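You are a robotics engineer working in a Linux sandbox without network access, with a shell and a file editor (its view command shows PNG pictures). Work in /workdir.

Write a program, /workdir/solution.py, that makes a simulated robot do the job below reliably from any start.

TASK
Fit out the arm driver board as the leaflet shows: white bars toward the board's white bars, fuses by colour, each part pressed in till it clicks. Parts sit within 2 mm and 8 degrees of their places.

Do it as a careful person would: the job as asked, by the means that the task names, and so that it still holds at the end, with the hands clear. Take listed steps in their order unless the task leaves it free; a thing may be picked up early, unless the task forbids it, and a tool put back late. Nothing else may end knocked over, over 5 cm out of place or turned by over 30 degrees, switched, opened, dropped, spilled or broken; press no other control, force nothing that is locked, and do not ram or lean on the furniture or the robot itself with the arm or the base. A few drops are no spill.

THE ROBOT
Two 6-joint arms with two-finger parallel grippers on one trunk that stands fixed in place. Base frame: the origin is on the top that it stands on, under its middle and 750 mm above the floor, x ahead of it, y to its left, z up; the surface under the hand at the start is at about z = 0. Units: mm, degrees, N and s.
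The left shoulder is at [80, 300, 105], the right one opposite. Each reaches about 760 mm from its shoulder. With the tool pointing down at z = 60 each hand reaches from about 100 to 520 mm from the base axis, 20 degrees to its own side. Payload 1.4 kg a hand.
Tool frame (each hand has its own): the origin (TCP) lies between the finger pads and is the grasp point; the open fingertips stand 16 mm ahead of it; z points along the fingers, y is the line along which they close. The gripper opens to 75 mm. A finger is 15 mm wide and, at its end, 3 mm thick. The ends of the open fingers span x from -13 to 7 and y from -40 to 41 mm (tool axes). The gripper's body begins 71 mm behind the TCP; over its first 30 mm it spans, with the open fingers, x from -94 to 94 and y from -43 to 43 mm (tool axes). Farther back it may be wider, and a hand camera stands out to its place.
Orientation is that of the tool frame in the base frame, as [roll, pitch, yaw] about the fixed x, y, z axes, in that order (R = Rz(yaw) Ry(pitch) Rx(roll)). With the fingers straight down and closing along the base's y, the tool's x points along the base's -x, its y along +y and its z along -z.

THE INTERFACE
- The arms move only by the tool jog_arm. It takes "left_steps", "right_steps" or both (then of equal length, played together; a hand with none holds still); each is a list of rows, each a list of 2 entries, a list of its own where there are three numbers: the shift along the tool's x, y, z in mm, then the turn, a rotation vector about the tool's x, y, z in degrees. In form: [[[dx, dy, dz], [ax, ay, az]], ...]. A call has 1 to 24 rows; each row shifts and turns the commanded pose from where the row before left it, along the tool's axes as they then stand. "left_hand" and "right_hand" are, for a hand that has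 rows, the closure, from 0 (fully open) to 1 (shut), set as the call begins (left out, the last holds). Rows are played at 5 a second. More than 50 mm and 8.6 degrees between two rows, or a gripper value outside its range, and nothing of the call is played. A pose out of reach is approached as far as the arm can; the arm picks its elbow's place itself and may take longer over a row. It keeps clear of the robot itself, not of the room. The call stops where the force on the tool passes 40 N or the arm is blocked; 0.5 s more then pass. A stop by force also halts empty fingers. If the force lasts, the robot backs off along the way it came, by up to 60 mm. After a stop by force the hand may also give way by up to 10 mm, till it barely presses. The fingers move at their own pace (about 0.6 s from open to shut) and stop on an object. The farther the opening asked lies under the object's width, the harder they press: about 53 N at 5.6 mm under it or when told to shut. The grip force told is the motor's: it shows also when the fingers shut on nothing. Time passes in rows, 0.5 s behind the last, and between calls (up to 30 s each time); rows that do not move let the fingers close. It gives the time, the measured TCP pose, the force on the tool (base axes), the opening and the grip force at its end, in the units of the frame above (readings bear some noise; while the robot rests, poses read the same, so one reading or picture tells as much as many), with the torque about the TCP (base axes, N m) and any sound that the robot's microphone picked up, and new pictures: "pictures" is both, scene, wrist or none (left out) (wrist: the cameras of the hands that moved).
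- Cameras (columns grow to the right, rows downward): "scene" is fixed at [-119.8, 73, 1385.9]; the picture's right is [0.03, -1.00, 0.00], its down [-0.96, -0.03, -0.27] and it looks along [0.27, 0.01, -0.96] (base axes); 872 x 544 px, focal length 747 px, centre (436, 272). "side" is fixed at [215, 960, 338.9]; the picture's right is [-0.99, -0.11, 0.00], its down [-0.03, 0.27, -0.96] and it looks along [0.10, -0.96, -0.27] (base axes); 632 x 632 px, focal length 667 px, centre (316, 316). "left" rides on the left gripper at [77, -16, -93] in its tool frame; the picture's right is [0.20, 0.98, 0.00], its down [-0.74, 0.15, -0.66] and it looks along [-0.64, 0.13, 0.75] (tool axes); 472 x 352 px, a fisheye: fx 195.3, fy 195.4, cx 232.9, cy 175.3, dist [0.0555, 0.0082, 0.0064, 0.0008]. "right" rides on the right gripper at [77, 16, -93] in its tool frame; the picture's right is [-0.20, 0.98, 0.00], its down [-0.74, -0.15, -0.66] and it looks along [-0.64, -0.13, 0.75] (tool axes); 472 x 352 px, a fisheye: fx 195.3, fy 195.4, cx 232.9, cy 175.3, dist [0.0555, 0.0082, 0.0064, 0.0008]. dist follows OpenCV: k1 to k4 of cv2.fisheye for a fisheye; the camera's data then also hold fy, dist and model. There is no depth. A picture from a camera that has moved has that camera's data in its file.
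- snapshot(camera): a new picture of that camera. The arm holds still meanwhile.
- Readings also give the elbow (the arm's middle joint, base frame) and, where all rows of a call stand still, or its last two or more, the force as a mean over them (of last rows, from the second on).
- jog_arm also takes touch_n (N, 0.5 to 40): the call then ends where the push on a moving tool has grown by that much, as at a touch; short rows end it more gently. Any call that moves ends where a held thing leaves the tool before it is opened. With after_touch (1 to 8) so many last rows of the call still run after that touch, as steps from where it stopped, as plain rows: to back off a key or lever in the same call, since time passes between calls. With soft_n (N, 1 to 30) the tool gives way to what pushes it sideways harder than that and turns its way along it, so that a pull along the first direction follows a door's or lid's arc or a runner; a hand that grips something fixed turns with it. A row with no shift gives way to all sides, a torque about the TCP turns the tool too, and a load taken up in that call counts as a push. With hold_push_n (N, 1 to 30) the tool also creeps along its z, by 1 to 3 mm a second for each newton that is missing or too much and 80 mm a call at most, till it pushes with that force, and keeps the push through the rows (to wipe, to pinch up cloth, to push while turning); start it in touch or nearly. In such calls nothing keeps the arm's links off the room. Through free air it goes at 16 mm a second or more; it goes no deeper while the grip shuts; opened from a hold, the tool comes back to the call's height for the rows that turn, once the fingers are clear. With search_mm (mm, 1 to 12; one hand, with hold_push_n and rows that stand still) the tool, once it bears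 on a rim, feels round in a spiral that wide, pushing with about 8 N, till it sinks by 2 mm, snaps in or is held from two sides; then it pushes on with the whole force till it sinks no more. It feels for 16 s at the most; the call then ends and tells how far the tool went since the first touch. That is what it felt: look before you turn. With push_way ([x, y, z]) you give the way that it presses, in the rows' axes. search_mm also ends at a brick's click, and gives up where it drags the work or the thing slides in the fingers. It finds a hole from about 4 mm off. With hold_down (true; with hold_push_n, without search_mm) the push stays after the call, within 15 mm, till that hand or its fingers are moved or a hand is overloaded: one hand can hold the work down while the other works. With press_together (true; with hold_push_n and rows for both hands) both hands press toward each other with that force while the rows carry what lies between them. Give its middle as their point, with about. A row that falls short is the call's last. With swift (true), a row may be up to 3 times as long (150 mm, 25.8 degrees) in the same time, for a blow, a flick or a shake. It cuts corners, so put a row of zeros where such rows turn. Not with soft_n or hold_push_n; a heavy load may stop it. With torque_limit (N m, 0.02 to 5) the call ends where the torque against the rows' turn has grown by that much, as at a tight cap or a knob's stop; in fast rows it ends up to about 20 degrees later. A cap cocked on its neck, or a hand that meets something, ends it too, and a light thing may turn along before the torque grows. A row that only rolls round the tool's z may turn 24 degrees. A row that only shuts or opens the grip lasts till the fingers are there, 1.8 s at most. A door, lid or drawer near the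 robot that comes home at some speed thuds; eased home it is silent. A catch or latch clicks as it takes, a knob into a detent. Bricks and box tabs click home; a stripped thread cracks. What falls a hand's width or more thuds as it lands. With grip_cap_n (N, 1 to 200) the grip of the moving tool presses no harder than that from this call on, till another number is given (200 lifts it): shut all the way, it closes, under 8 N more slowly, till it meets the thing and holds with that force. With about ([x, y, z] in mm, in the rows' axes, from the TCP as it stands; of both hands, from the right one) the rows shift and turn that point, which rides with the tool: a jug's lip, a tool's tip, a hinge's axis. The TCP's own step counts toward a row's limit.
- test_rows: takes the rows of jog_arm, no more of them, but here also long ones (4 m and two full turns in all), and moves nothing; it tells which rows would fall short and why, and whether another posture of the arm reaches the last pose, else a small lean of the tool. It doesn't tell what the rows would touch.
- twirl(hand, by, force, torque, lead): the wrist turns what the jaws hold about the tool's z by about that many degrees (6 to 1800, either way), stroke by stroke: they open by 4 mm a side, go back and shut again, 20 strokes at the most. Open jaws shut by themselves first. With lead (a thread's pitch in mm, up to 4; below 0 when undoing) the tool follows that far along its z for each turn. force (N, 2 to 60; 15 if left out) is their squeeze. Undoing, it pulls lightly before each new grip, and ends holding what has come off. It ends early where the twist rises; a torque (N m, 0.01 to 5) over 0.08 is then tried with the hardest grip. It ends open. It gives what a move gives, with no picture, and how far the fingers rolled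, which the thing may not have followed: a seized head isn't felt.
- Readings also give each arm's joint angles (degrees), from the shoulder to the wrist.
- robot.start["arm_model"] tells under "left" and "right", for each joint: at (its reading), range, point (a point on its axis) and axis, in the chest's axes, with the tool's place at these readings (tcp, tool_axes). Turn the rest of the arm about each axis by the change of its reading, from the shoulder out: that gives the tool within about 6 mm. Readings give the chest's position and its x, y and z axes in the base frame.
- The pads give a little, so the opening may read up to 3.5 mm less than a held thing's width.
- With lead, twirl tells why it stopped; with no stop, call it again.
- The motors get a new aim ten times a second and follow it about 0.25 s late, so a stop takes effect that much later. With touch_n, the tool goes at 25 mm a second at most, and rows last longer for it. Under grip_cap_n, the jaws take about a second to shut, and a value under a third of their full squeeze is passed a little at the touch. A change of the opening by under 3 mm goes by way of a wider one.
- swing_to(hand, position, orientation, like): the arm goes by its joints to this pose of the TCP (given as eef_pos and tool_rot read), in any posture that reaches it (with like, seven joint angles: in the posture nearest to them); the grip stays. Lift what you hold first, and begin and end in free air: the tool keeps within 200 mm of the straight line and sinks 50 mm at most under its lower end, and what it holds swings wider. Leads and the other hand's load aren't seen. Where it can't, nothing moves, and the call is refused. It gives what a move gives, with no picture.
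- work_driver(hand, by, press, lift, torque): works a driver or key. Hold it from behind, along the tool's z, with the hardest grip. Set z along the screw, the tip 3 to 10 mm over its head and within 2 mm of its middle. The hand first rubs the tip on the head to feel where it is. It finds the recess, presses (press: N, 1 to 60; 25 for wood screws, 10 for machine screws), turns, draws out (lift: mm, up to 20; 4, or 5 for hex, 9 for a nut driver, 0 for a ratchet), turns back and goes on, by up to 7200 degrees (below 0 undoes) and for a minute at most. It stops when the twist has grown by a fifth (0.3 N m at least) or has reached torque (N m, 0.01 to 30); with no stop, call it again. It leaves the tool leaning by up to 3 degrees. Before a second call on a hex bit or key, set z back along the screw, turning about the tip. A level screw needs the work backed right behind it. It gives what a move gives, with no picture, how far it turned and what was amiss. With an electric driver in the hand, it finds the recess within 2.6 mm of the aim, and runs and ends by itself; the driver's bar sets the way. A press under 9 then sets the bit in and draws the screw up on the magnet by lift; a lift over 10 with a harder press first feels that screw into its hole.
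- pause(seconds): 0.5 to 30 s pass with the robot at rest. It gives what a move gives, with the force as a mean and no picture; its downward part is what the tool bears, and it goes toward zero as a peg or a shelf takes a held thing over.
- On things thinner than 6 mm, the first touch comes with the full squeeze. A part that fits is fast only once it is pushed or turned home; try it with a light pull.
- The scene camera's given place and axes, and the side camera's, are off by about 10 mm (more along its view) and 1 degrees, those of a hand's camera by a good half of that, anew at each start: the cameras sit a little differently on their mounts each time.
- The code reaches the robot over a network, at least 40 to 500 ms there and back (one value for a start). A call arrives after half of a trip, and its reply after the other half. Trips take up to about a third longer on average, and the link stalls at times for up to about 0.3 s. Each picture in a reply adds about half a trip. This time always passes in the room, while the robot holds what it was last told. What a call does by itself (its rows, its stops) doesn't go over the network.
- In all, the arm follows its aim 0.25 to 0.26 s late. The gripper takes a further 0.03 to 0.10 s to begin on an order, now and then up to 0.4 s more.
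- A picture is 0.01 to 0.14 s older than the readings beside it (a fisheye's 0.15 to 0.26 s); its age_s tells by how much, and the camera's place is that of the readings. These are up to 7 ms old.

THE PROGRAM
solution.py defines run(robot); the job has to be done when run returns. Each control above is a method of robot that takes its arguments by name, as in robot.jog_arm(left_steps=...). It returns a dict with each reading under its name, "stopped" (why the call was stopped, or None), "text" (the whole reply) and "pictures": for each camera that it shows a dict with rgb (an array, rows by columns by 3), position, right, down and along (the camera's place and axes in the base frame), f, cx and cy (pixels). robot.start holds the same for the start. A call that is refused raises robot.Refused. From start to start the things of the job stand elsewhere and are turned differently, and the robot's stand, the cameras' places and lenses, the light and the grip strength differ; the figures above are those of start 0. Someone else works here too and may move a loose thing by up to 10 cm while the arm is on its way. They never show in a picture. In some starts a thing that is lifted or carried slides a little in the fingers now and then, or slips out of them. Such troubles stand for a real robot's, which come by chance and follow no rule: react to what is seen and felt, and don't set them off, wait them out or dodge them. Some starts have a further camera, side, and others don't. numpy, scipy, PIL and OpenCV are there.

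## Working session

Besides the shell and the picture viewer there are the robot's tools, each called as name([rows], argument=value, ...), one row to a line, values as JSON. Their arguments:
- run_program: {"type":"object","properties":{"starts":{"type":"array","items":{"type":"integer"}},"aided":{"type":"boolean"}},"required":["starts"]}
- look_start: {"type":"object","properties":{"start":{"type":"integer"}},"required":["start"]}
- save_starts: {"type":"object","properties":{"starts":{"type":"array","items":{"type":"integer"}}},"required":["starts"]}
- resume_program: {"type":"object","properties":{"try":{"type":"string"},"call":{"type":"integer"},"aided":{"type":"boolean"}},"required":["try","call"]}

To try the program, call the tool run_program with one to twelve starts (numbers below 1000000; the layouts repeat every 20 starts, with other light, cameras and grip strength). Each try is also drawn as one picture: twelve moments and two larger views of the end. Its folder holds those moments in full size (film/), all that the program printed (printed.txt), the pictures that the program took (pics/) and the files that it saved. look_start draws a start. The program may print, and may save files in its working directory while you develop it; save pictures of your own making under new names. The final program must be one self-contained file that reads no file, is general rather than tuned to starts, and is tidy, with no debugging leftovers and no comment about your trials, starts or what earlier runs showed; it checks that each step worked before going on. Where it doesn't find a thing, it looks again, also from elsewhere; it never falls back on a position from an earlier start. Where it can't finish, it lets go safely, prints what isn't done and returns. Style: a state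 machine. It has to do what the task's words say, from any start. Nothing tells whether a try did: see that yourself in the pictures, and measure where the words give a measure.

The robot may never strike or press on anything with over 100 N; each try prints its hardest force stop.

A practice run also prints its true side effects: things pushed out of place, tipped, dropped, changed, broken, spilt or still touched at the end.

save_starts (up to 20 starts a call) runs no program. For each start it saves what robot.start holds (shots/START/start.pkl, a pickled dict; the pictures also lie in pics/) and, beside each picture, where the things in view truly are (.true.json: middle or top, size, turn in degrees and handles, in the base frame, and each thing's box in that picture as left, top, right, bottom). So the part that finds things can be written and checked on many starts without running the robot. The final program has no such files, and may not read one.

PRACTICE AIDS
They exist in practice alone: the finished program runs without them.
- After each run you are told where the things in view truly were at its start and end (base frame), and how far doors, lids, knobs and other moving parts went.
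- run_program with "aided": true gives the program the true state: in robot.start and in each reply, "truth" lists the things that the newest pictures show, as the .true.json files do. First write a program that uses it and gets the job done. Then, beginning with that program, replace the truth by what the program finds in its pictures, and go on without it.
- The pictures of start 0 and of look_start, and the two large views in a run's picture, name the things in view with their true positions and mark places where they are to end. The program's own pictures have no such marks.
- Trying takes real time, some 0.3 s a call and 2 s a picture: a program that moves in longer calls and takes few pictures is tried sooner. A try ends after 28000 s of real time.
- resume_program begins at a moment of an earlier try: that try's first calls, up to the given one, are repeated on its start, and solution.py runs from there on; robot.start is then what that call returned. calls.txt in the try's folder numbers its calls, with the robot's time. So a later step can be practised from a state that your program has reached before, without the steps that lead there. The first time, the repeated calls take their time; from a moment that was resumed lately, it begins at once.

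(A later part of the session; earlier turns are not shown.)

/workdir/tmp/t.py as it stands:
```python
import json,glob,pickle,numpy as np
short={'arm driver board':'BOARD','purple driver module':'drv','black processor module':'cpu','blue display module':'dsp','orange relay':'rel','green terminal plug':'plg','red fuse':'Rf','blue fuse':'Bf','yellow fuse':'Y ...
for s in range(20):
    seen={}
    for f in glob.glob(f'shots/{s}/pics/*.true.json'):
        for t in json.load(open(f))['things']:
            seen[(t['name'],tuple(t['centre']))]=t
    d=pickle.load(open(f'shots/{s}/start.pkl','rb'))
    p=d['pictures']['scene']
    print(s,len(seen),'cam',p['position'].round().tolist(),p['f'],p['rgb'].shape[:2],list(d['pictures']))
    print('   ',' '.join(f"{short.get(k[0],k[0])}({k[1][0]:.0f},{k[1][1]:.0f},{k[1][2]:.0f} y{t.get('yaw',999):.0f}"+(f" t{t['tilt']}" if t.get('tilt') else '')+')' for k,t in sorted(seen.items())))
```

View /workdir/runs/002_start2/pics/000_scene.png

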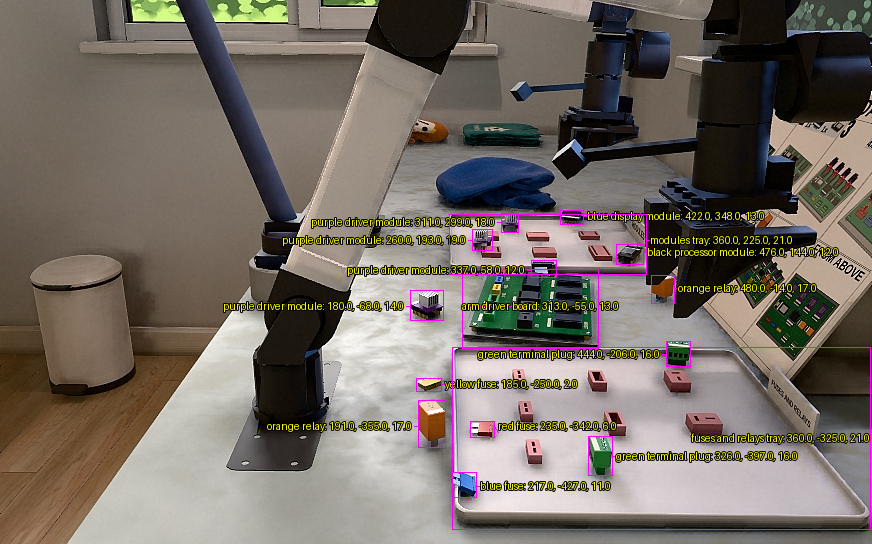

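```bash
cd /workdir; ls runs runs/002_start2 runs/002_start2/pics; python3 -c "
from PIL import Image
a=Image.open('shots/2/pics/000_scene.png').crop((400,180,740,500)).resize((1360,1280),Image.LANCZOS).save('tmp/a.png')
"; which gcc g++ cc clang; python3 -c "import numba" ; python3 -c "import torch"; python3 -c "import sklearn"; python3 -c "import mujoco"; python3 -c "import matplotlib"; python3 -c "import cv2; print(cv2.getBuildInformation())" | grep -iE "dnn|ml|To be built|AVX|parallel" ; lscpu | grep -E "Model name|Flags" | cut -c1-900
```

```text
runs:
002_start2

runs/002_start2:
pics

runs/002_start2/pics:
000_left.json
000_left.png
000_right.json
000_right.png
000_scene.json
000_scene.png
000_side.json
000_side.png
    Dispatched code generation:  SSE4_1 SSE4_2 AVX FP16 AVX2 AVX512_SKX
      AVX (9 files):             + SSSE3 SSE4_1 POPCNT SSE4_2 AVX
      FP16 (0 files):            + SSSE3 SSE4_1 POPCNT SSE4_2 AVX FP16
      AVX2 (37 files):           + SSSE3 SSE4_1 POPCNT SSE4_2 AVX FP16 AVX2 FMA3
      AVX512_SKX (6 files):      + SSSE3 SSE4_1 POPCNT SSE4_2 AVX FP16 AVX2 FMA3 AVX_512F AVX512_COMMON AVX512_SKX
    To be built:                 calib3d core dnn features2d flann gapi highgui imgcodecs imgproc ml objdetect photo python3 stitching video videoio
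  Parallel framework:            pthreadswhich: no gcc in (/usr/local/sbin:/usr/local/bin:/usr/sbin:/usr/bin:/sbin:/bin)
which: no g++ in (/usr/local/sbin:/usr/local/bin:/usr/sbin:/usr/bin:/sbin:/bin)
which: no cc in (/usr/local/sbin:/usr/local/bin:/usr/sbin:/usr/bin:/sbin:/bin)
which: no clang in (/usr/local/sbin:/usr/local/bin:/usr/sbin:/usr/bin:/sbin:/bin)
Traceback (most recent call last):
  File "<string>", line 1, in <module>
    import numba
ModuleNotFoundError: No module named 'numba'
Traceback (most recent call last):
  File "<string>", line 1, in <module>
    import torch
ModuleNotFoundError: No module named 'torch'
Traceback (most recent call last):
  File "<string>", line 1, in <module>
    import sklearn
ModuleNotFoundError: No module named 'sklearn'
Traceback (most recent call last):
  File "<string>", line 1, in <module>
    import matplotlib
ModuleNotFoundError: No module named 'matplotlib'
bash: lscpu: command not found
```

View /workdir/tmp/a.png

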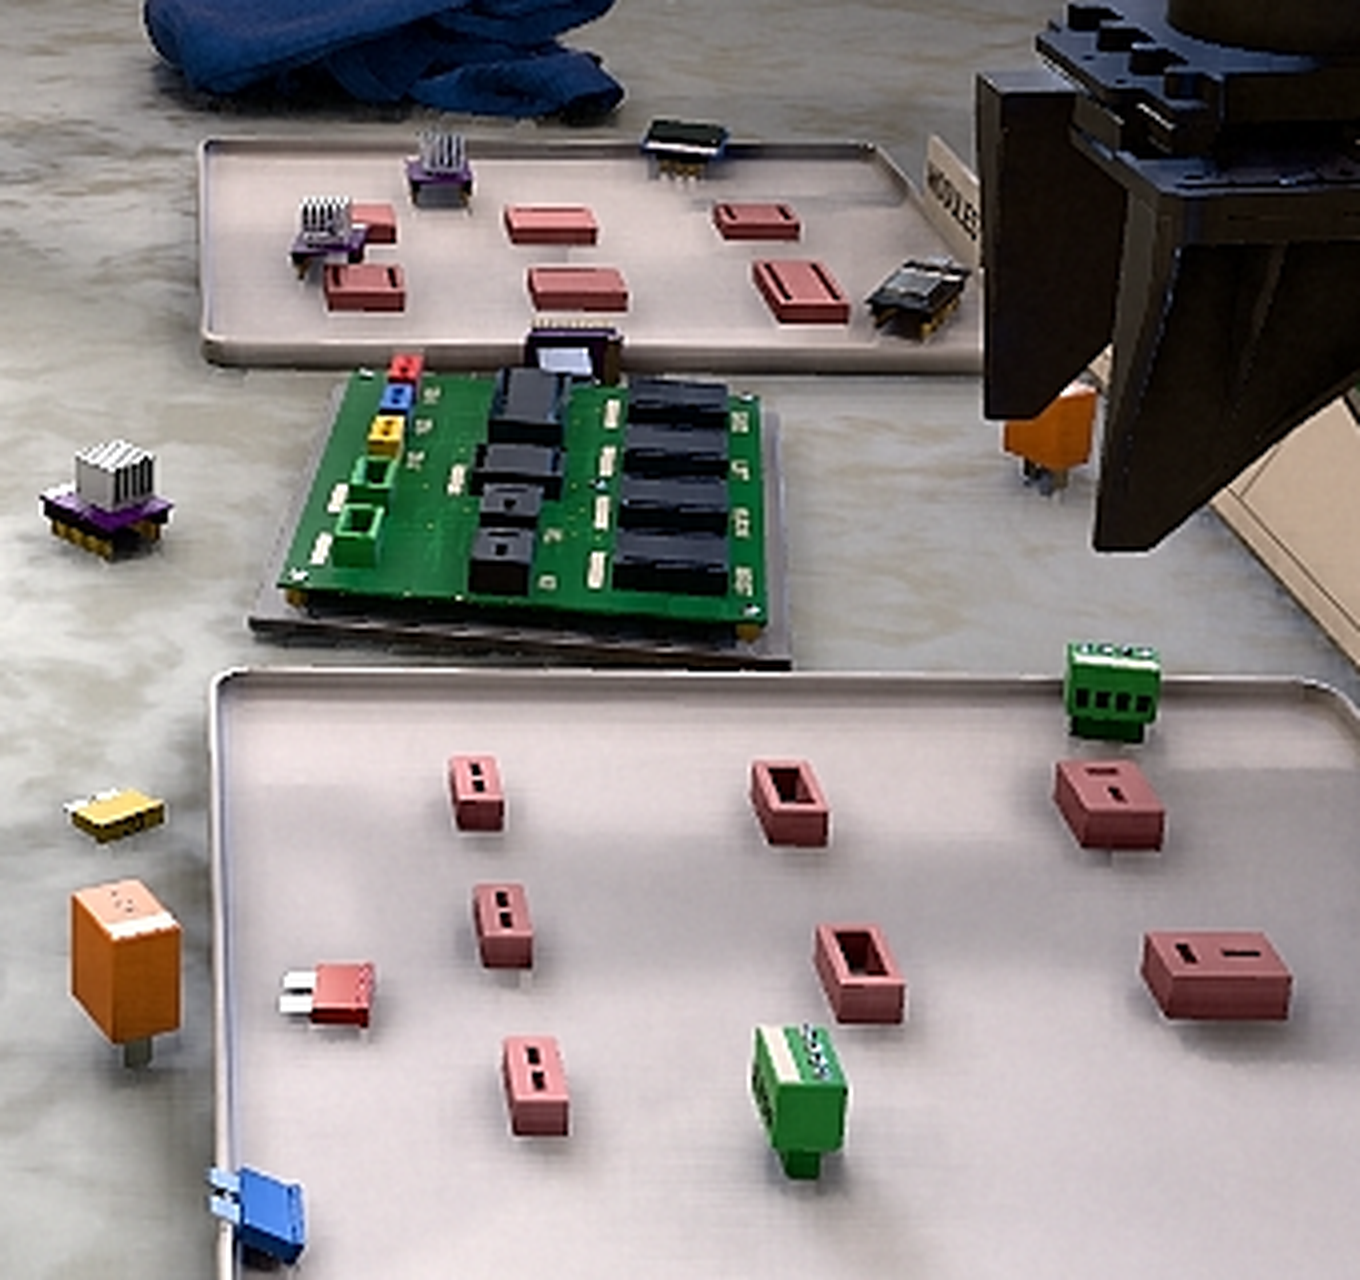

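```bash
cd /workdir; cat > solution.py <<'E'
import os, sys, time, pickle
import numpy as np
def run(robot):
    print(os.getcwd(), sys.path[:3], os.path.exists('/workdir/tmp/t.py'), os.cpu_count(), sys.version)
    print([a for a in dir(robot) if not a.startswith('_')])
    def show(r,keys=('time_s','left_eef_pos','left_tool_rot','left_force','left_joint angles','stopped')):
        print([r.get(k) for k in keys])
    r=robot.jog_arm(left_steps=[[[0,0,-20],[0,0,0]]]*3)
    print(r['text']); print({k:v for k,v in r.items() if k not in('text','pictures')})
    for i in range(3):
        show(robot.jog_arm(left_steps=[[[0,0,0],[0,0,0]]]))
    show(robot.pause(seconds=2))
    for d in [1]*8+[-1]*12+[1]*4:
        show(robot.jog_arm(left_steps=[[[0,d,0],[0,0,0]]]))
    print()
    for d in [1]*8+[-1]*12+[1]*4:
        show(robot.jog_arm(left_steps=[[[d,0,0],[0,0,0]]]))
    print()
    for d in [1]*8+[-1]*12+[1]*4:
        show(robot.jog_arm(left_steps=[[[0,0,d],[0,0,0]]]))
    r=robot.test_rows(left_steps=[[[-200,0,0],[0,0,0]]])
    print(r)
    r=robot.swing_to(hand='left',position=[260,60,100],orientation=[180,0,180])
    print(r['text'])
    t=time.time()
    r=robot.snapshot(camera='left')
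    print(time.time()-t, r.keys(), r['text'], {k:v for k,v in r['pictures']['left'].items() if k!='rgb'})
    t=time.time()
    r=robot.snapshot(camera='scene')
    print(time.time()-t)
    r=robot.jog_arm(left_steps=[[[0,0,10],[0,0,0]]]*4,left_hand=0.6,pictures='wrist')
    print(r['text'])
    r=robot.jog_arm(left_steps=[[[0,0,0],[0,0,0]]]*4,left_hand=1.0,pictures='wrist')
    print(r['text'])
E
```

```text
(no output)
```

run_program(starts=[16])

```text
start 16: the program ran to its end; ended at 73 s after 83 calls; force stops 0; side effects: none; picture: runs/003_start16/film.png
truly, at the start (base frame, mm): arm driver board middle [304.0, 5.0, 13.0], turned -90.0 degrees; purple driver module middle [230.0, 371.0, 18.0], turned 159.0 degrees; purple driver module middle [280.0, 165.0, 18.0], turned -99.0 degrees; purple driver module middle [488.0, 308.0, 18.0], turned -17.0 degrees; purple driver module middle [175.0, 133.0, 14.0], turned 30.0 degrees; black processor module middle [233.0, 278.0, 12.0], turned -99.0 degrees; blue display module middle [411.0, 335.0, 12.0], turned -15.0 degrees; orange relay middle [430.0, 42.0, 17.0], turned -88.0 degrees; green terminal plug middle [413.0, -157.0, 16.0], turned 139.0 degrees; orange relay middle [433.0, -338.0, 21.0], turned -130.0 degrees; green terminal plug middle [280.0, -174.0, 16.0], turned 74.0 degrees; red fuse middle [249.0, -223.0, 6.0], turned 9.0 degrees; blue fuse middle [272.0, -287.0, 6.0], turned 69.0 degrees; yellow fuse middle [247.0, -159.0, 6.0], turned -169.0 degrees; modules tray middle [360.0, 275.0, 21.0], turned -90.0 degrees; fuses and relays tray middle [336.0, -260.0, 21.0], turned -93.0 degrees
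truly, at the end (base frame, mm): arm driver board middle [261.0, 7.0, 13.0], turned -90.0 degrees; purple driver module middle [230.0, 371.0, 18.0], turned 159.0 degrees; purple driver module middle [280.0, 165.0, 18.0], turned -99.0 degrees; purple driver module middle [488.0, 308.0, 18.0], turned -17.0 degrees; purple driver module middle [175.0, 133.0, 14.0], turned 30.0 degrees; black processor module middle [233.0, 278.0, 12.0], turned -99.0 degrees; blue display module middle [411.0, 335.0, 12.0], turned -15.0 degrees; orange relay middle [430.0, 42.0, 17.0], turned -88.0 degrees; green terminal plug middle [413.0, -157.0, 16.0], turned 139.0 degrees; orange relay middle [433.0, -338.0, 21.0], turned -130.0 degrees; green terminal plug middle [280.0, -174.0, 16.0], turned 74.0 degrees; red fuse middle [249.0, -223.0, 6.0], turned 9.0 degrees; blue fuse middle [272.0, -287.0, 6.0], turned 69.0 degrees; yellow fuse middle [247.0, -159.0, 6.0], turned -169.0 degrees; fuses and relays tray middle [336.0, -260.0, 21.0], turned -93.0 degrees; modules tray middle [360.0, 275.0, 21.0], turned -90.0 degrees
 -0.05]
left_finger_gap: 74.9
left_gripper_force: 0.1
left_joint angles: [44.4, 16.7, 0.0, 91.6, 73.4, 89.4, 41.3]
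left_elbow: [129.0, 233.0, 358.0]
right_eef_pos: [398.2, -294.6, 124.5]
right_tool_rot: [179.3, -0.5, 179.8]
right_force: [0.6, 0.5, 0.3]
right_wrist_torque: [-0.02, 0.02, -0.03]
right_finger_gap: 74.9
right_gripper_force: 0.0
right_joint angles: [0.5, 25.3, 0.0, 73.6, 81.5, 89.3, 0.7]
right_elbow: [193.0, -299.1, 344.2]
chest position: [0.0, 0.1, 105.0]
chest axes: [[1.0, 0.0, 0.0], [0.0, 1.0, 0.0], [0.0, 0.0, 1.0]]
1.701122522354126 dict_keys(['stopped', 'text', 'taken', 'pictures']) taken {'position': array([182.6,  45.8, 194.2]), 'right': array([-0.1805,  0.9835,  0.0131]), 'down': array([0.7568, 0.1304, 0.6405]), 'along': array([ 0.6282,  0.1255, -0.7679]), 'f': 195.3, 'cx': 232.9, 'cy': 175.3, 'fy': 195.4, 'dist': array([0.0555, 0.0082, 0.0064, 0.0008]), 'model': 'fisheye', 'age_s': 0.164}
1.63670015335083
time_s: 71.1
left_eef_pos: [257.5, 60.1, 65.1]
left_tool_rot: [-179.9, -0.8, 179.7]
left_force: [1.2, -2.6, 2.1]
left_wrist_torque: [0.01, 0.05, -0.01]
left_finger_gap: 30.0
left_gripper_force: 0.0
left_joint angles: [44.5, 16.7, 0.0, 99.3, 64.5, 89.4, 44.3]
left_elbow: [128.1, 232.9, 357.9]
right_eef_pos: [398.2, -294.5, 124.5]
right_tool_rot: [179.3, -0.5, 179.9]
right_force: [0.7, 0.0, -0.1]
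right_wrist_torque: [0.02, -0.01, 0.01]
right_finger_gap: 74.9
right_gripper_force: 0.1
right_joint angles: [0.5, 25.3, 0.0, 73.6, 81.5, 89.3, 0.7]
right_elbow: [193.0, -299.1, 344.2]
left joints allow a turn about the tool's z of: [170.0, -70.0]
chest position: [0.0, 0.1, 105.0]
chest axes: [[1.0, 0.0, 0.0], [0.0, 1.0, 0.0], [0.0, 0.0, 1.0]]
time_s: 72.9
left_eef_pos: [259.4, 58.5, 63.7]
left_tool_rot: [-179.5, -0.3, 179.7]
left_force: [1.5, -1.4, 0.5]
left_mean force: [1.4, -1.76, 1.58]
left_wrist_torque: [-0.01, 0.1, -0.03]
left_finger_gap: 0.0
left_gripper_force: 45.3
left_joint angles: [44.6, 16.7, 0.0, 99.5, 63.7, 89.5, 44.3]
left_elbow: [128.1, 232.9, 357.9]
right_eef_pos: [398.2, -294.5, 124.5]
right_tool_rot: [179.3, -0.5, 179.9]
right_force: [0.0, -0.3, -0.5]
right_mean force: [-0.2, 0.26, -0.02]
right_wrist_torque: [0.03, 0.02, -0.03]
right_finger_gap: 74.9
right_gripper_force: 0.1
right_joint angles: [0.5, 25.3, 0.0, 73.6, 81.5, 89.3, 0.7]
right_elbow: [193.0, -299.1, 344.2]
left joints allow a turn about the tool's z of: [170.0, -70.0]
chest position: [0.0, 0.1, 105.0]
chest axes: [[1.0, 0.0, 0.0], [0.0, 1.0, 0.0], [0.0, 0.0, 1.0]]
```

```bash
cd /workdir; ls runs/003_start16 runs/003_start16/pics; head -c 11500 runs/003_start16/printed.txt | cut -c1-700 | grep -v "^right_\|^chest" | sed 's/, None\]//'; head -5 runs/003_start16/calls.txt
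```

```text
runs/003_start16:
calls.txt
film
film.png
pics
printed.txt
solution.py

runs/003_start16/pics:
000_left.json
000_left.png
000_right.json
000_right.png
000_scene.json
000_scene.png
000_side.json
000_side.png
093_left.json
093_left.png
094_scene.json
094_scene.png
095_left.json
095_left.png
096_left.json
096_left.png
['Refused', 'start']
time_s: 1.0
left_eef_pos: [398.3, 293.6, 151.7]
left_tool_rot: [-179.2, 0.8, -179.8]
left_force: [-4.7, -0.4, -3.3]
left_wrist_torque: [-0.01, -0.05, -0.01]
left_finger_gap: 74.9
left_gripper_force: 0.1
left_joint angles: [0.6, 25.0, 0.0, 67.8, 86.4, 89.3, 0.8]
left_elbow: [191.0, 299.0, 344.0]
left hand out of reach, approached as far as the arm can: row 2 (row 2: joint 4 at its end (1 is at the shoulder); short by 12.0 mm and 0.0 degrees)
left joints allow a turn about the tool's z of: [120.0, -120.0]
{'stopped': None, 'time_s': 1.0, 'left_eef_pos': [398.3, 293.6, 151.7], 'left_tool_rot': [-179.2, 0.8, -179.8], 'left_force': [-4.7, -0.4, -3.3], 'left_wrist_torque': [-0.01, -0.05, -0.01], 'left_finger_gap': 74.9, 'left_gripper_force': 0.1, 'left_joint angles': [0.6, 25.0, 0.0, 67.8, 86.4, 89.3, 0.8], 'left_elbow': [191.0, 299.0, 344.0], 'left hand out of reach, approached as far as the arm can': 'row 2 (row 2: joint 4 at its end (1 is at the shoulder); short by 12.0 mm and 0.0 degrees)', 'right_eef_pos': [398.3, -294.3, 124.5], 'right_tool_rot': [179.3, -0.5, 179.9], 'right_force': [0.7, 0.7, 0.4], 'right_wrist_torque': [0.0, -0.01, -0.01], 'right_finger_gap': 74.9, 'right_gripper_force': 
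[1.9, [396.7, 293.5, 152.1], [-179.3, 0.4, -179.8], [-3.8, 0.4, -2.4], [0.6, 25.0, 0.0, 67.8, 86.9, 89.3, 0.8]
[2.7, [396.8, 293.5, 152.1], [-179.3, 0.4, -179.8], [-4.6, 0.3, -4.2], [0.6, 25.0, 0.0, 67.7, 86.9, 89.3, 0.8]
[3.6, [396.8, 293.5, 152.2], [-179.3, 0.4, -179.8], [-4.0, 0.5, -3.3], [0.6, 25.0, 0.0, 67.7, 86.9, 89.3, 0.8]
[6.2, [397.0, 293.5, 152.3], [-179.3, 0.4, -179.8], [-4.3, 0.4, -2.7], [0.6, 25.0, 0.0, 67.7, 86.9, 89.3, 0.8]
[7.1, [397.0, 294.0, 152.3], [-179.3, 0.5, -179.7], [-3.8, 0.5, -3.5], [0.6, 25.0, 0.0, 67.7, 86.9, 89.3, 0.8]
[7.9, [397.1, 294.5, 152.5], [-179.3, 0.5, -179.7], [-4.9, -0.6, -3.0], [0.5, 25.0, 0.0, 67.6, 86.9, 89.3, 0.8]
[8.8, [397.2, 294.6, 152.5], [-179.3, 0.5, -179.7], [-5.3, -0.7, -2.5], [0.5, 25.0, 0.0, 67.6, 86.9, 89.3, 0.8]
[9.6, [397.2, 294.9, 152.6], [-179.3, 0.5, -179.6], [-4.4, -0.9, -3.0], [0.4, 25.0, 0.0, 67.6, 86.9, 89.3, 0.8]
[10.5, [397.1, 296.1, 152.6], [-179.3, 0.5, -179.5], [-6.0, -1.2, -3.5], [0.2, 25.0, 0.0, 67.6, 86.9, 89.3, 0.7]
[11.3, [397.1, 297.5, 152.4], [-179.3, 0.5, -179.5], [-5.3, -0.4, -3.6], [0.0, 25.0, 0.0, 67.6, 86.9, 89.3, 0.5]
[12.2, [397.1, 297.8, 152.4], [-179.3, 0.5, -179.6], [-5.3, -0.5, -2.4], [0.0, 25.0, 0.0, 67.6, 87.0, 89.3, 0.4]
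[13.1, [396.9, 299.1, 152.8], [-179.3, 0.5, -179.5], [-5.3, -1.4, -2.5], [-0.2, 25.0, 0.0, 67.5, 87.0, 89.3, 0.2]
[13.9, [396.9, 299.1, 152.8], [-179.3, 0.5, -179.6], [-4.7, -0.6, -3.4], [-0.2, 25.0, 0.0, 67.5, 87.0, 89.3, 0.2]
[14.8, [397.0, 299.0, 152.9], [-179.3, 0.5, -179.6], [-3.0, -0.7, -2.5], [-0.2, 25.0, 0.0, 67.5, 87.0, 89.3, 0.2]
[15.6, [397.4, 298.6, 153.0], [-179.3, 0.5, -179.6], [-2.8, -0.1, -2.3], [-0.2, 25.0, 0.0, 67.5, 87.0, 89.3, 0.2]
[16.5, [397.4, 298.4, 153.0], [-179.3, 0.5, -179.6], [-4.2, -0.2, -2.4], [-0.1, 25.0, 0.0, 67.5, 87.0, 89.3, 0.2]
[17.3, [396.9, 297.7, 152.9], [-179.3, 0.5, -179.7], [-5.3, 0.4, -4.6], [0.0, 25.0, 0.0, 67.5, 87.1, 89.3, 0.3]
[18.2, [397.0, 297.4, 153.0], [-179.3, 0.5, -179.8], [-5.3, 0.4, -2.7], [0.0, 25.0, 0.0, 67.4, 87.1, 89.3, 0.3]
[19.0, [397.2, 297.2, 153.1], [-179.3, 0.5, -179.8], [-6.0, 0.2, -3.3], [0.1, 25.0, 0.0, 67.4, 87.1, 89.3, 0.3]
[19.9, [397.2, 297.1, 153.1], [-179.3, 0.5, -179.8], [-4.8, 1.0, -4.8], [0.1, 25.0, 0.0, 67.4, 87.1, 89.3, 0.3]
[20.7, [397.2, 296.4, 153.1], [-179.3, 0.5, -179.9], [-5.1, 1.0, -3.8], [0.2, 25.0, 0.0, 67.4, 87.1, 89.3, 0.3]
[21.6, [396.9, 295.2, 153.2], [-179.3, 0.5, -180.0], [-6.3, 0.0, -3.9], [0.4, 25.1, 0.0, 67.3, 87.1, 89.3, 0.4]
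[22.4, [396.9, 294.7, 153.2], [-179.3, 0.5, -180.0], [-5.3, 1.1, -4.5], [0.5, 25.1, 0.0, 67.3, 87.1, 89.3, 0.5]
[23.3, [397.1, 292.9, 153.3], [-179.2, 0.5, -180.0], [-5.8, 0.7, -3.9], [0.8, 25.1, 0.0, 67.3, 87.2, 89.3, 0.8]
[24.1, [397.2, 293.0, 153.4], [-179.3, 0.5, 180.0], [-5.0, 0.7, -2.7], [0.7, 25.1, 0.0, 67.3, 87.2, 89.3, 0.8]
[25.0, [397.3, 293.4, 153.4], [-179.3, 0.5, -179.9], [-2.6, 0.3, -3.0], [0.7, 25.1, 0.0, 67.3, 87.2, 89.3, 0.8]
[25.9, [397.2, 293.6, 153.5], [-179.3, 0.5, -179.9], [-4.1, 0.0, -2.9], [0.6, 25.1, 0.0, 67.3, 87.1, 89.3, 0.8]
[26.7, [397.1, 294.0, 153.8], [-179.3, 0.5, -179.8], [-6.0, 0.1, -4.2], [0.5, 25.1, 0.0, 67.2, 87.2, 89.3, 0.7]

[27.6, [397.2, 294.3, 153.9], [-179.3, 0.5, -179.8], [-3.4, -0.6, -2.3], [0.5, 25.1, 0.0, 67.2, 87.2, 89.3, 0.7]
[28.4, [397.2, 294.4, 154.0], [-179.3, 0.5, -179.7], [-1.4, -0.9, -0.8], [0.5, 25.1, 0.0, 67.2, 87.2, 89.3, 0.7]
[29.3, [397.3, 294.5, 154.0], [-179.3, 0.6, -179.7], [1.2, 0.1, 0.6], [0.5, 25.1, 0.0, 67.2, 87.2, 89.3, 0.7]
[30.1, [397.3, 294.0, 154.1], [-179.3, 0.6, -179.8], [2.4, 0.1, 0.8], [0.5, 25.0, 0.0, 67.2, 87.2, 89.3, 0.7]
[31.0, [397.3, 294.3, 154.1], [-179.3, 0.6, -179.8], [4.9, -1.3, 2.4], [0.5, 25.0, 0.0, 67.2, 87.2, 89.3, 0.7]
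[31.9, [396.2, 294.1, 152.7], [-179.3, 0.3, -179.8], [4.6, 0.3, 2.5], [0.6, 25.0, 0.0, 67.5, 87.2, 89.3, 0.7]
[32.7, [395.1, 294.2, 151.6], [-179.3, -0.1, -179.8], [5.6, 0.6, 2.1], [0.5, 25.0, 0.0, 67.9, 87.2, 89.3, 0.7]
[33.5, [393.8, 294.2, 150.4], [-179.3, -0.4, -179.8], [5.9, 0.0, 2.2], [0.6, 25.0, 0.0, 68.3, 87.1, 89.3, 0.7]
[34.4, [393.7, 294.2, 150.4], [-179.3, -0.4, -179.8], [6.1, -0.1, 2.1], [0.6, 25.0, 0.0, 68.3, 87.1, 89.3, 0.7]
[35.3, [393.7, 294.5, 150.3], [-179.3, -0.5, -179.8], [4.8, 0.8, 1.8], [0.5, 25.0, 0.0, 68.3, 87.2, 89.3, 0.7]
[36.1, [393.6, 294.7, 150.3], [-179.3, -0.5, -179.7], [2.2, -0.5, -0.2], [0.5, 25.0, 0.0, 68.3, 87.2, 89.3, 0.7]
[37.0, [393.5, 294.5, 150.2], [-179.3, -0.5, -179.8], [-0.6, 0.1, -1.2], [0.5, 25.0, 0.0, 68.3, 87.2, 89.3, 0.7]
[37.8, [393.5, 294.7, 149.9], [-179.3, -0.5, -179.7], [-2.7, 0.3, -2.9], [0.5, 25.0, 0.0, 68.3, 87.2, 89.3, 0.7]
[38.7, [393.9, 294.4, 150.4], [-179.3, -0.4, -179.8], [-3.4, 0.0, -3.5], [0.5, 25.0, 0.0, 68.2, 87.2, 89.3, 0.7]
[39.5, [394.1, 294.3, 150.8], [-179.3, -0.4, -179.8], [-4.8, 0.5, -3.0], [0.5, 25.0, 0.0, 68.1, 87.2, 89.3, 0.7]
[40.4, [395.7, 294.1, 152.3], [-179.3, 0.1, -179.8], [-5.5, -0.4, -3.3], [0.5, 25.0, 0.0, 67.6, 87.2, 89.3, 0.7]
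[41.2, [396.1, 294.0, 152.6], [-179.3, 0.2, -179.8], [-5.6, -0.6, -4.0], [0.6, 25.0, 0.0, 67.5, 87.2, 89.3, 0.7]
[42.1, [397.5, 294.4, 154.0], [-179.3, 0.6, -179.7], [-5.3, -0.4, -4.2], [0.5, 25.0, 0.0, 67.1, 87.2, 89.3, 0.7]
[42.9, [398.3, 294.1, 155.0], [-179.3, 0.8, -179.8], [-7.1, -0.2, -2.8], [0.5, 25.1, 0.0, 66.9, 87.2, 89.3, 0.7]
[43.8, [399.9, 294.0, 154.4], [-179.3, 0.9, -179.8], [-6.5, 0.3, -3.8], [0.5, 25.4, 0.0, 66.5, 87.2, 89.3, 0.7]
[44.6, [399.8, 294.5, 154.5], [-179.3, 0.8, -179.7], [-6.0, -1.4, -3.8], [0.5, 25.4, 0.0, 66.5, 87.2, 89.3, 0.7]
[45.5, [399.9, 294.2, 154.6], [-179.3, 0.9, -179.8], [-4.1, 0.0, -0.9], [0.5, 25.4, 0.0, 66.5, 87.2, 89.3, 0.7]
[46.4, [400.0, 294.0, 154.7], [-179.3, 0.9, -179.8], [-1.9, -0.3, -1.4], [0.6, 25.4, 0.0, 66.4, 87.2, 89.3, 0.7]
[47.2, [400.1, 294.4, 154.7], [-179.3, 0.9, -179.8], [-0.4, 0.4, -0.5], [0.5, 25.4, 0.0, 66.4, 87.2, 89.3, 0.7]

[48.1, [400.0, 294.4, 154.7], [-179.3, 0.9, -179.8], [-0.6, 0.8, -0.4], [0.5, 25.4, 0.0, 66.4, 87.2, 89.3, 0.7]
[48.9, [400.3, 294.5, 154.6], [-179.3, 1.0, -179.7], [1.8, -0.1, 2.5], [0.5, 25.4, 0.0, 66.5, 87.2, 89.3, 0.7]
[49.8, [398.9, 294.2, 152.8], [-179.3, 0.5, -179.8], [3.0, 1.4, 2.1], [0.5, 25.4, 0.0, 66.9, 87.1, 89.3, 0.7]
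[50.6, [398.7, 294.5, 152.6], [-179.3, 0.5, -179.7], [3.2, -0.3, 2.0], [0.5, 25.4, 0.0, 67.0, 87.1, 89.3, 0.7]
[51.5, [398.7, 294.2, 152.4], [-179.3, 0.5, -179.8], [2.6, -0.3, 2.8], [0.5, 25.4, 0.0, 67.0, 87.1, 89.3, 0.7]
[52.3, [398.4, 294.0, 152.4], [-179.3, 0.4, -179.8], [2.4, -0.6, 3.4], [0.5, 25.4, 0.0, 67.1, 87.1, 89.3, 0.7]
[53.2, [398.1, 294.1, 151.0], [-179.3, 0.3, -179.8], [3.0, -0.2, 2.4], [0.5, 25.4, 0.0, 67.4, 86.9, 89.3, 0.7]
[54.1, [397.7, 294.1, 148.5], [-179.3, 0.1, -179.8], [3.6, 0.3, 2.5], [0.5, 25.4, 0.0, 68.0, 86.5, 89.3, 0.7]
[54.9, [397.7, 294.4, 148.5], [-179.3, 0.1, -179.7], [3.2, 0.5, 1.9], [0.5, 25.4, 0.0, 68.0, 86.5, 89.3, 0.7]
[55.8, [397.6, 294.1, 148.4], [-179.3, 0.0, -179.8], [-1.1, 0.9, -0.2], [0.5, 25.4, 0.0, 68.1, 86.5, 89.3, 0.7]
[56.6, [397.6, 294.1, 148.4], [-179.3, 0.0, -179.8], [-0.8, -0.2, 0.2], [0.5, 25.4, 0.0, 68.0, 86.5, 89.3, 0.7]
[57.5, [397.3, 294.0, 148.5], [-179.3, 0.0, -179.8], [-3.5, 0.3, -1.5], [0.5, 25.4, 0.0, 68.0, 86.6, 89.3, 0.7]
[58.3, [396.9, 294.1, 148.5], [-179.3, -0.1, -179.8], [-3.0, -0.6, -2.9], [0.5, 25.4, 0.0, 68.0, 86.6, 89.3, 0.7]
[59.2, [396.8, 294.5, 148.7], [-179.3, -0.1, -179.7], [-4.1, -0.3, -2.8], [0.5, 25.4, 0.0, 68.0, 86.7, 89.3, 0.7]
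[60.0, [396.8, 294.3, 148.8], [-179.3, -0.1, -179.8], [-4.0, -0.3, -4.0], [0.5, 25.4, 0.0, 68.0, 86.7, 89.3, 0.7]
[60.9, [397.2, 293.8, 150.1], [-179.3, 0.0, -179.8], [-4.5, -0.2, -3.4], [0.5, 25.4, 0.0, 67.6, 86.9, 89.3, 0.7]
[61.8, [397.1, 294.3, 150.6], [-179.3, 0.0, -179.7], [-4.7, -0.3, -4.0], [0.5, 25.4, 0.0, 67.5, 87.1, 89.3, 0.7]
[62.6, [397.2, 294.8, 151.5], [-179.3, 0.1, -179.7], [-4.7, -0.2, -3.0], [0.4, 25.4, 0.0, 67.3, 87.2, 89.3, 0.7]
[63.5, [397.3, 294.4, 151.6], [-179.3, 0.1, -179.7], [-3.0, -1.4, -2.4], [0.5, 25.4, 0.0, 67.3, 87.2, 89.3, 0.7]
[64.3, [397.4, 294.4, 151.7], [-179.3, 0.1, -179.7], [-3.8, 0.6, -3.5], [0.5, 25.4, 0.0, 67.3, 87.2, 89.3, 0.7]
[65.2, [397.6, 294.7, 151.8], [-179.3, 0.2, -179.7], [-0.2, 0.1, -0.1], [0.4, 25.4, 0.0, 67.3, 87.1, 89.3, 0.7]
[66.0, [397.8, 294.9, 151.5], [-179.3, 0.2, -179.7], [-0.1, 0.4, -0.4], [0.4, 25.4, 0.0, 67.3, 87.1, 89.3, 0.7]
[66.9, [398.0, 295.0, 151.5], [-179.3, 0.3, -179.7], [2.6, 0.4, 1.7], [0.4, 25.4, 0.0, 67.3, 87.0, 89.3, 0.7]
[67.7, [398.0, 295.0, 151.4], [-179.3, 0.3, -179.7], [2.1, 0.6, 1.1], [0.4, 25.4, 0.0, 67.3, 87.0, 89.3, 0.7]
{'stopped': None, 'text': 'left hand would fall short: row 1 (row 1: joint 4 at its end (1 is at the shoulder); short by 187.0 mm and 0.0 degrees; no clear posture reaches the last pose from here; it does with the tool turned by [0.0, -30.0, 0.0] degrees about the base axes)', 'left hand would fall short': 'row 1 (row 1: joint 4 at its end (1 i
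1 1.0 s jog_arm
2 1.9 s jog_arm
3 2.7 s jog_arm
4 3.6 s jog_arm
5 6.2 s pause
```

```bash
cd /workdir; cat > mont.py <<'E'
import sys
from PIL import Image, ImageDraw
# usage: mont.py out scale cols [crop=l,t,r,b] [gamma=g] files...
out,sc,cols=sys.argv[1],float(sys.argv[2]),int(sys.argv[3]); fs=sys.argv[4:]; crop=None; g=1
while '=' in fs[0]:
    k,v=fs.pop(0).split('=')
    if k=='crop': crop=tuple(map(int,v.split(',')))
    if k=='gamma': g=float(v)
ims=[]
for f in fs:
    im=Image.open(f).convert('RGB')
    if crop: im=im.crop(crop)
    if g!=1: im=im.point([int(255*(i/255)**g) for i in range(256)]*3)
    im=im.resize((int(im.width*sc),int(im.height*sc)),Image.BICUBIC)
    ImageDraw.Draw(im).text((2,2),f.split('/')[-1][:-4],fill=(255,255,0)); ims.append(im)
w=max(i.width for i in ims);h=max(i.height for i in ims)
M=Image.new('RGB',(w*cols,h*((len(ims)+cols-1)//cols)))
for j,i in enumerate(ims): M.paste(i,((j%cols)*w,(j//cols)*h))
M.save(out)
E
python3 mont.py tmp/a.png 2 2 runs/003_start16/pics/09[356]_left.png runs/003_start16/pics/000_left.png; tail -12 runs/003_start16/calls.txt
```

```text
72 63.5 s jog_arm
73 64.3 s jog_arm
74 65.2 s jog_arm
75 66.0 s jog_arm
76 66.9 s jog_arm
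77 67.7 s jog_arm
78 67.9 s test_rows
79 69.2 s swing_to
80 69.4 s snapshot
81 69.6 s snapshot
82 71.1 s jog_arm
83 72.9 s jog_arm
```

View /workdir/tmp/a.png

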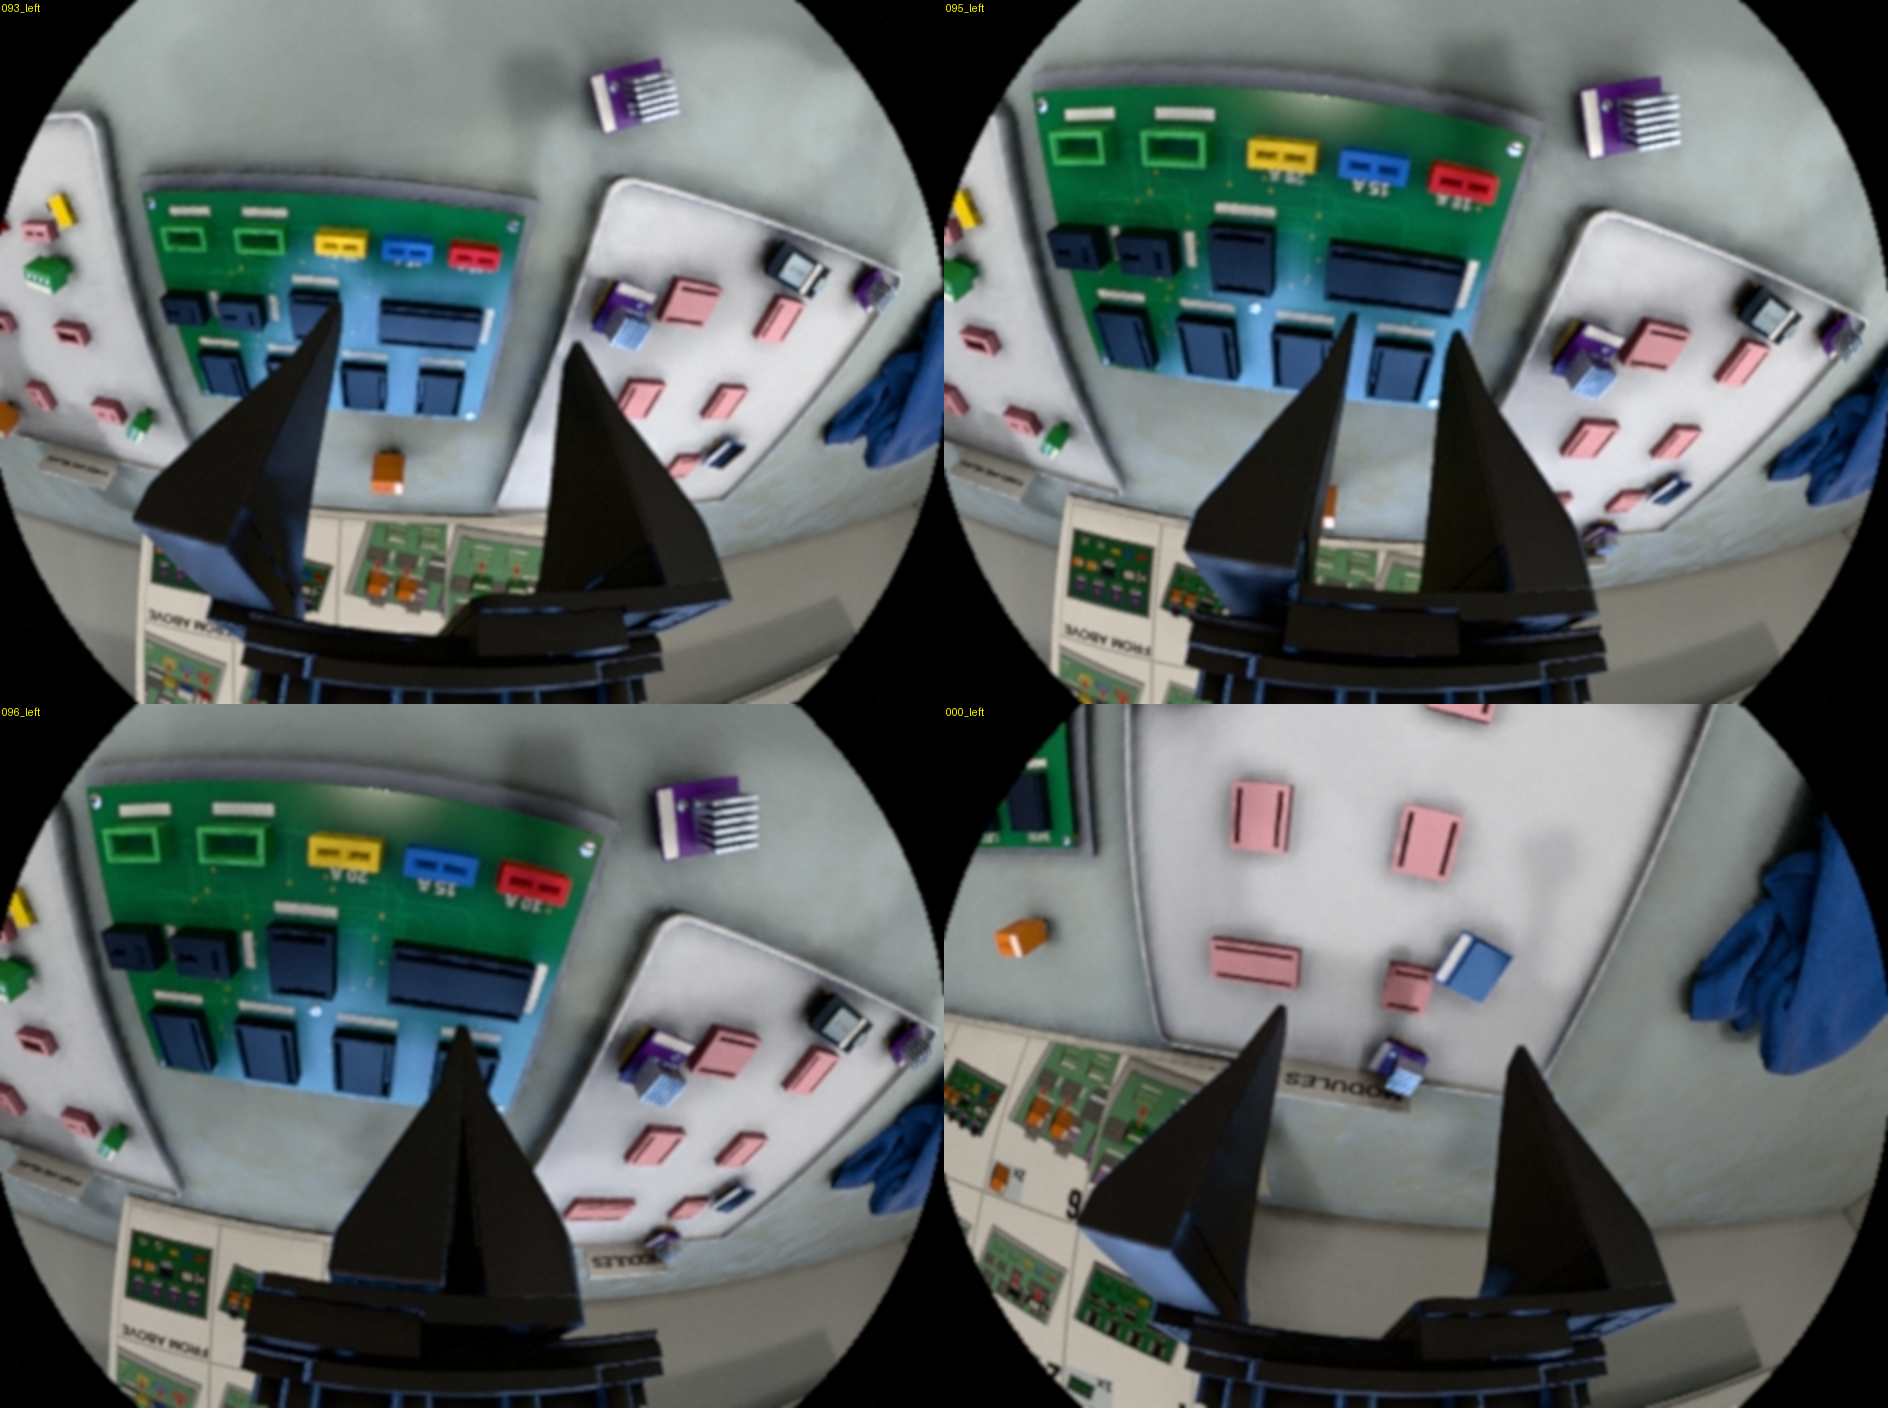

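```bash
cd /workdir; cat > tmp/k.py <<'E'
import pickle,numpy as np
from scipy.spatial.transform import Rotation as Ro
np.set_printoptions(precision=2,suppress=True,linewidth=150)
for h in('left','right'):
  P=[];A=[];T=[]
  for s in range(20):
    d=pickle.load(open(f'shots/{s}/start.pkl','rb')); m=d['arm_model'][h]
    ax=np.array(m['axis']);pt=np.array(m['point']);tcp=np.array(m['tcp']);R=np.array(m['tool_axes']).T
    ref=np.array([0,0,0,90,90,90,0.])
    for j in [0,1,3,4,5,6]:
        Q=Ro.from_rotvec(ax[j]/np.linalg.norm(ax[j])*np.radians(ref[j]-m['at'][j])).as_matrix()
        pt[j+1:]=(pt[j+1:]-pt[j])@Q.T+pt[j]; ax[j+1:]=ax[j+1:]@Q.T; tcp=Q@(tcp-pt[j])+pt[j]; R=Q@R
    P.append(pt);A.append(ax);T.append(np.c_[R,tcp])
    if h=='left': print(s,d['chest position'],d['left_eef_pos'],d['right_eef_pos'],d['pictures']['side']['position'].round(),d['pictures']['side']['f'],d['pictures']['left']['cx'],d['pictures']['left']['dist'][0])
  print(np.c_[np.mean(P,0),np.std(P,0),np.mean(A,0)*100]);print(np.mean(T,0)*[100,100,100,1],np.std(T,0)[:,3])
E
python3 tmp/k.py
```

```text
0 [-0.0, -0.1, 105.1] [397.6, 293.2, 113.8] [396.1, -294.8, 127.9] [215. 960. 339.] 667.0 232.9 0.0555
1 [-0.0, 0.2, 105.2] [397.2, 294.1, 118.1] [397.9, -295.8, 125.3] [ 65. 967. 495.] 721.0 232.9 0.0555
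2 [0.1, 0.1, 105.0] [398.1, 293.7, 119.2] [397.7, -294.3, 124.9] [-81. 792. 357.] 719.5 232.9 0.0555
3 [-0.1, 0.1, 104.9] [397.6, 294.0, 107.7] [198.0, -520.9, 125.2] [ -391. -1088.   500.] 868.2 232.9 0.0555
4 [0.2, 0.1, 104.9] [397.3, 293.9, 116.8] [396.9, -294.2, 124.5] [-119. -964.  364.] 612.8 232.9 0.0555
5 [0.2, 0.1, 105.0] [398.0, 294.5, 126.4] [398.3, -294.5, 124.9] [-499. -909.  360.] 868.2 232.9 0.0555
6 [0.1, -0.1, 104.9] [397.6, 294.5, 118.0] [397.7, -294.5, 125.1] [  300. -1280.   374.] 868.2 232.9 0.0555
7 [0.1, -0.1, 104.8] [396.6, 294.4, 117.6] [397.5, -295.1, 124.4] [   32. -1079.   350.] 571.7 232.9 0.0555
8 [-0.0, 0.1, 105.1] [398.1, 293.7, 126.7] [398.5, -294.2, 124.7] [ 232. -950.  358.] 724.5 232.9 0.0555
9 [-0.1, -0.0, 104.9] [397.0, 294.6, 117.6] [397.8, -294.4, 125.2] [  -72. -1137.   512.] 868.2 232.9 0.0555
10 [0.2, -0.1, 105.0] [397.1, 294.5, 127.2] [157.8, -538.4, 124.9] [-119. 1020.  556.] 868.2 232.9 0.0555
11 [-0.1, -0.0, 104.9] [397.9, 294.0, 116.9] [397.6, -294.6, 124.6] [ -81. -788.  497.] 582.3 232.9 0.0555
12 [0.1, 0.2, 104.9] [397.9, 293.9, 117.5] [397.2, -295.0, 124.6] [  18. -767.  473.] 777.1 232.9 0.0555
13 [0.1, -0.1, 104.9] [397.3, 294.5, 116.6] [398.8, -294.1, 124.6] [ 151. -993.  402.] 662.5 232.9 0.0555
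14 [-0.0, 0.0, 105.2] [397.8, 294.2, 126.2] [397.1, -294.2, 125.1] [ -226. -1179.   674.] 849.2 232.9 0.0555
15 [-0.0, 0.0, 104.9] [397.4, 294.5, 122.2] [398.1, -294.3, 124.9] [ 222. -820.  344.] 811.3 232.9 0.0555
16 [0.0, 0.1, 105.0] [398.3, 294.3, 125.7] [398.2, -294.5, 124.5] [ 247. -827.  341.] 827.2 232.9 0.0555
17 [0.1, -0.1, 105.1] [397.9, 294.6, 116.9] [397.6, -294.5, 124.9] [ -171. -1254.   532.] 868.2 232.9 0.0555
18 [-0.1, -0.0, 105.1] [397.4, 293.9, 117.9] [397.5, -294.5, 125.1] [ -579. -1350.   648.] 868.2 232.9 0.0555
19 [-0.0, 0.1, 105.1] [397.9, 294.3, 127.0] [397.7, -294.5, 124.7] [ -76. -837.  523.] 739.0 232.9 0.0555
[[  60.    300.    -40.9     0.      0.      0.      0.      0.   -100.  ]
 [  80.    299.99   -0.      0.      0.02    0.      0.    100.      0.  ]
 [  80.    299.99   -0.      0.      0.02    0.      0.      0.      0.  ]
 [  80.    299.98  264.04    0.02    0.03    0.04    0.    100.     -0.  ]
 [ 324.99  299.98  324.03    0.04    0.04    0.04    0.    100.     -0.  ]
 [ 364.49  299.99  250.03    0.03    0.03    0.04  100.     -0.     -0.  ]
 [ 324.98  300.    214.72    0.03    0.03    0.04    0.     -0.    100.  ]]
[[-100.      0.     -0.    280.98]
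 [   0.    100.      0.    300.  ]
 [   0.      0.   -100.     83.74]] [0.03 0.03 0.04]
[[  60.   -300.    -40.9     0.      0.      0.      0.      0.    100.  ]
 [  80.   -299.98   -0.      0.01    0.02    0.     -0.    100.      0.  ]
 [  80.   -299.98   -0.      0.01    0.02    0.      0.      0.      0.  ]
 [  79.98 -299.98  264.04    0.03    0.03    0.02   -0.    100.     -0.  ]
 [ 324.99 -299.98  324.03    0.04    0.03    0.04   -0.    100.     -0.  ]
 [ 364.49 -300.    250.04    0.03    0.04    0.03 -100.     -0.     -0.  ]
 [ 324.99 -300.01  214.73    0.03    0.02    0.04   -0.      0.   -100.  ]]
[[-100.     -0.     -0.    280.99]
 [  -0.    100.      0.   -299.99]
 [   0.      0.   -100.     83.72]] [0.03 0.04 0.04]
```

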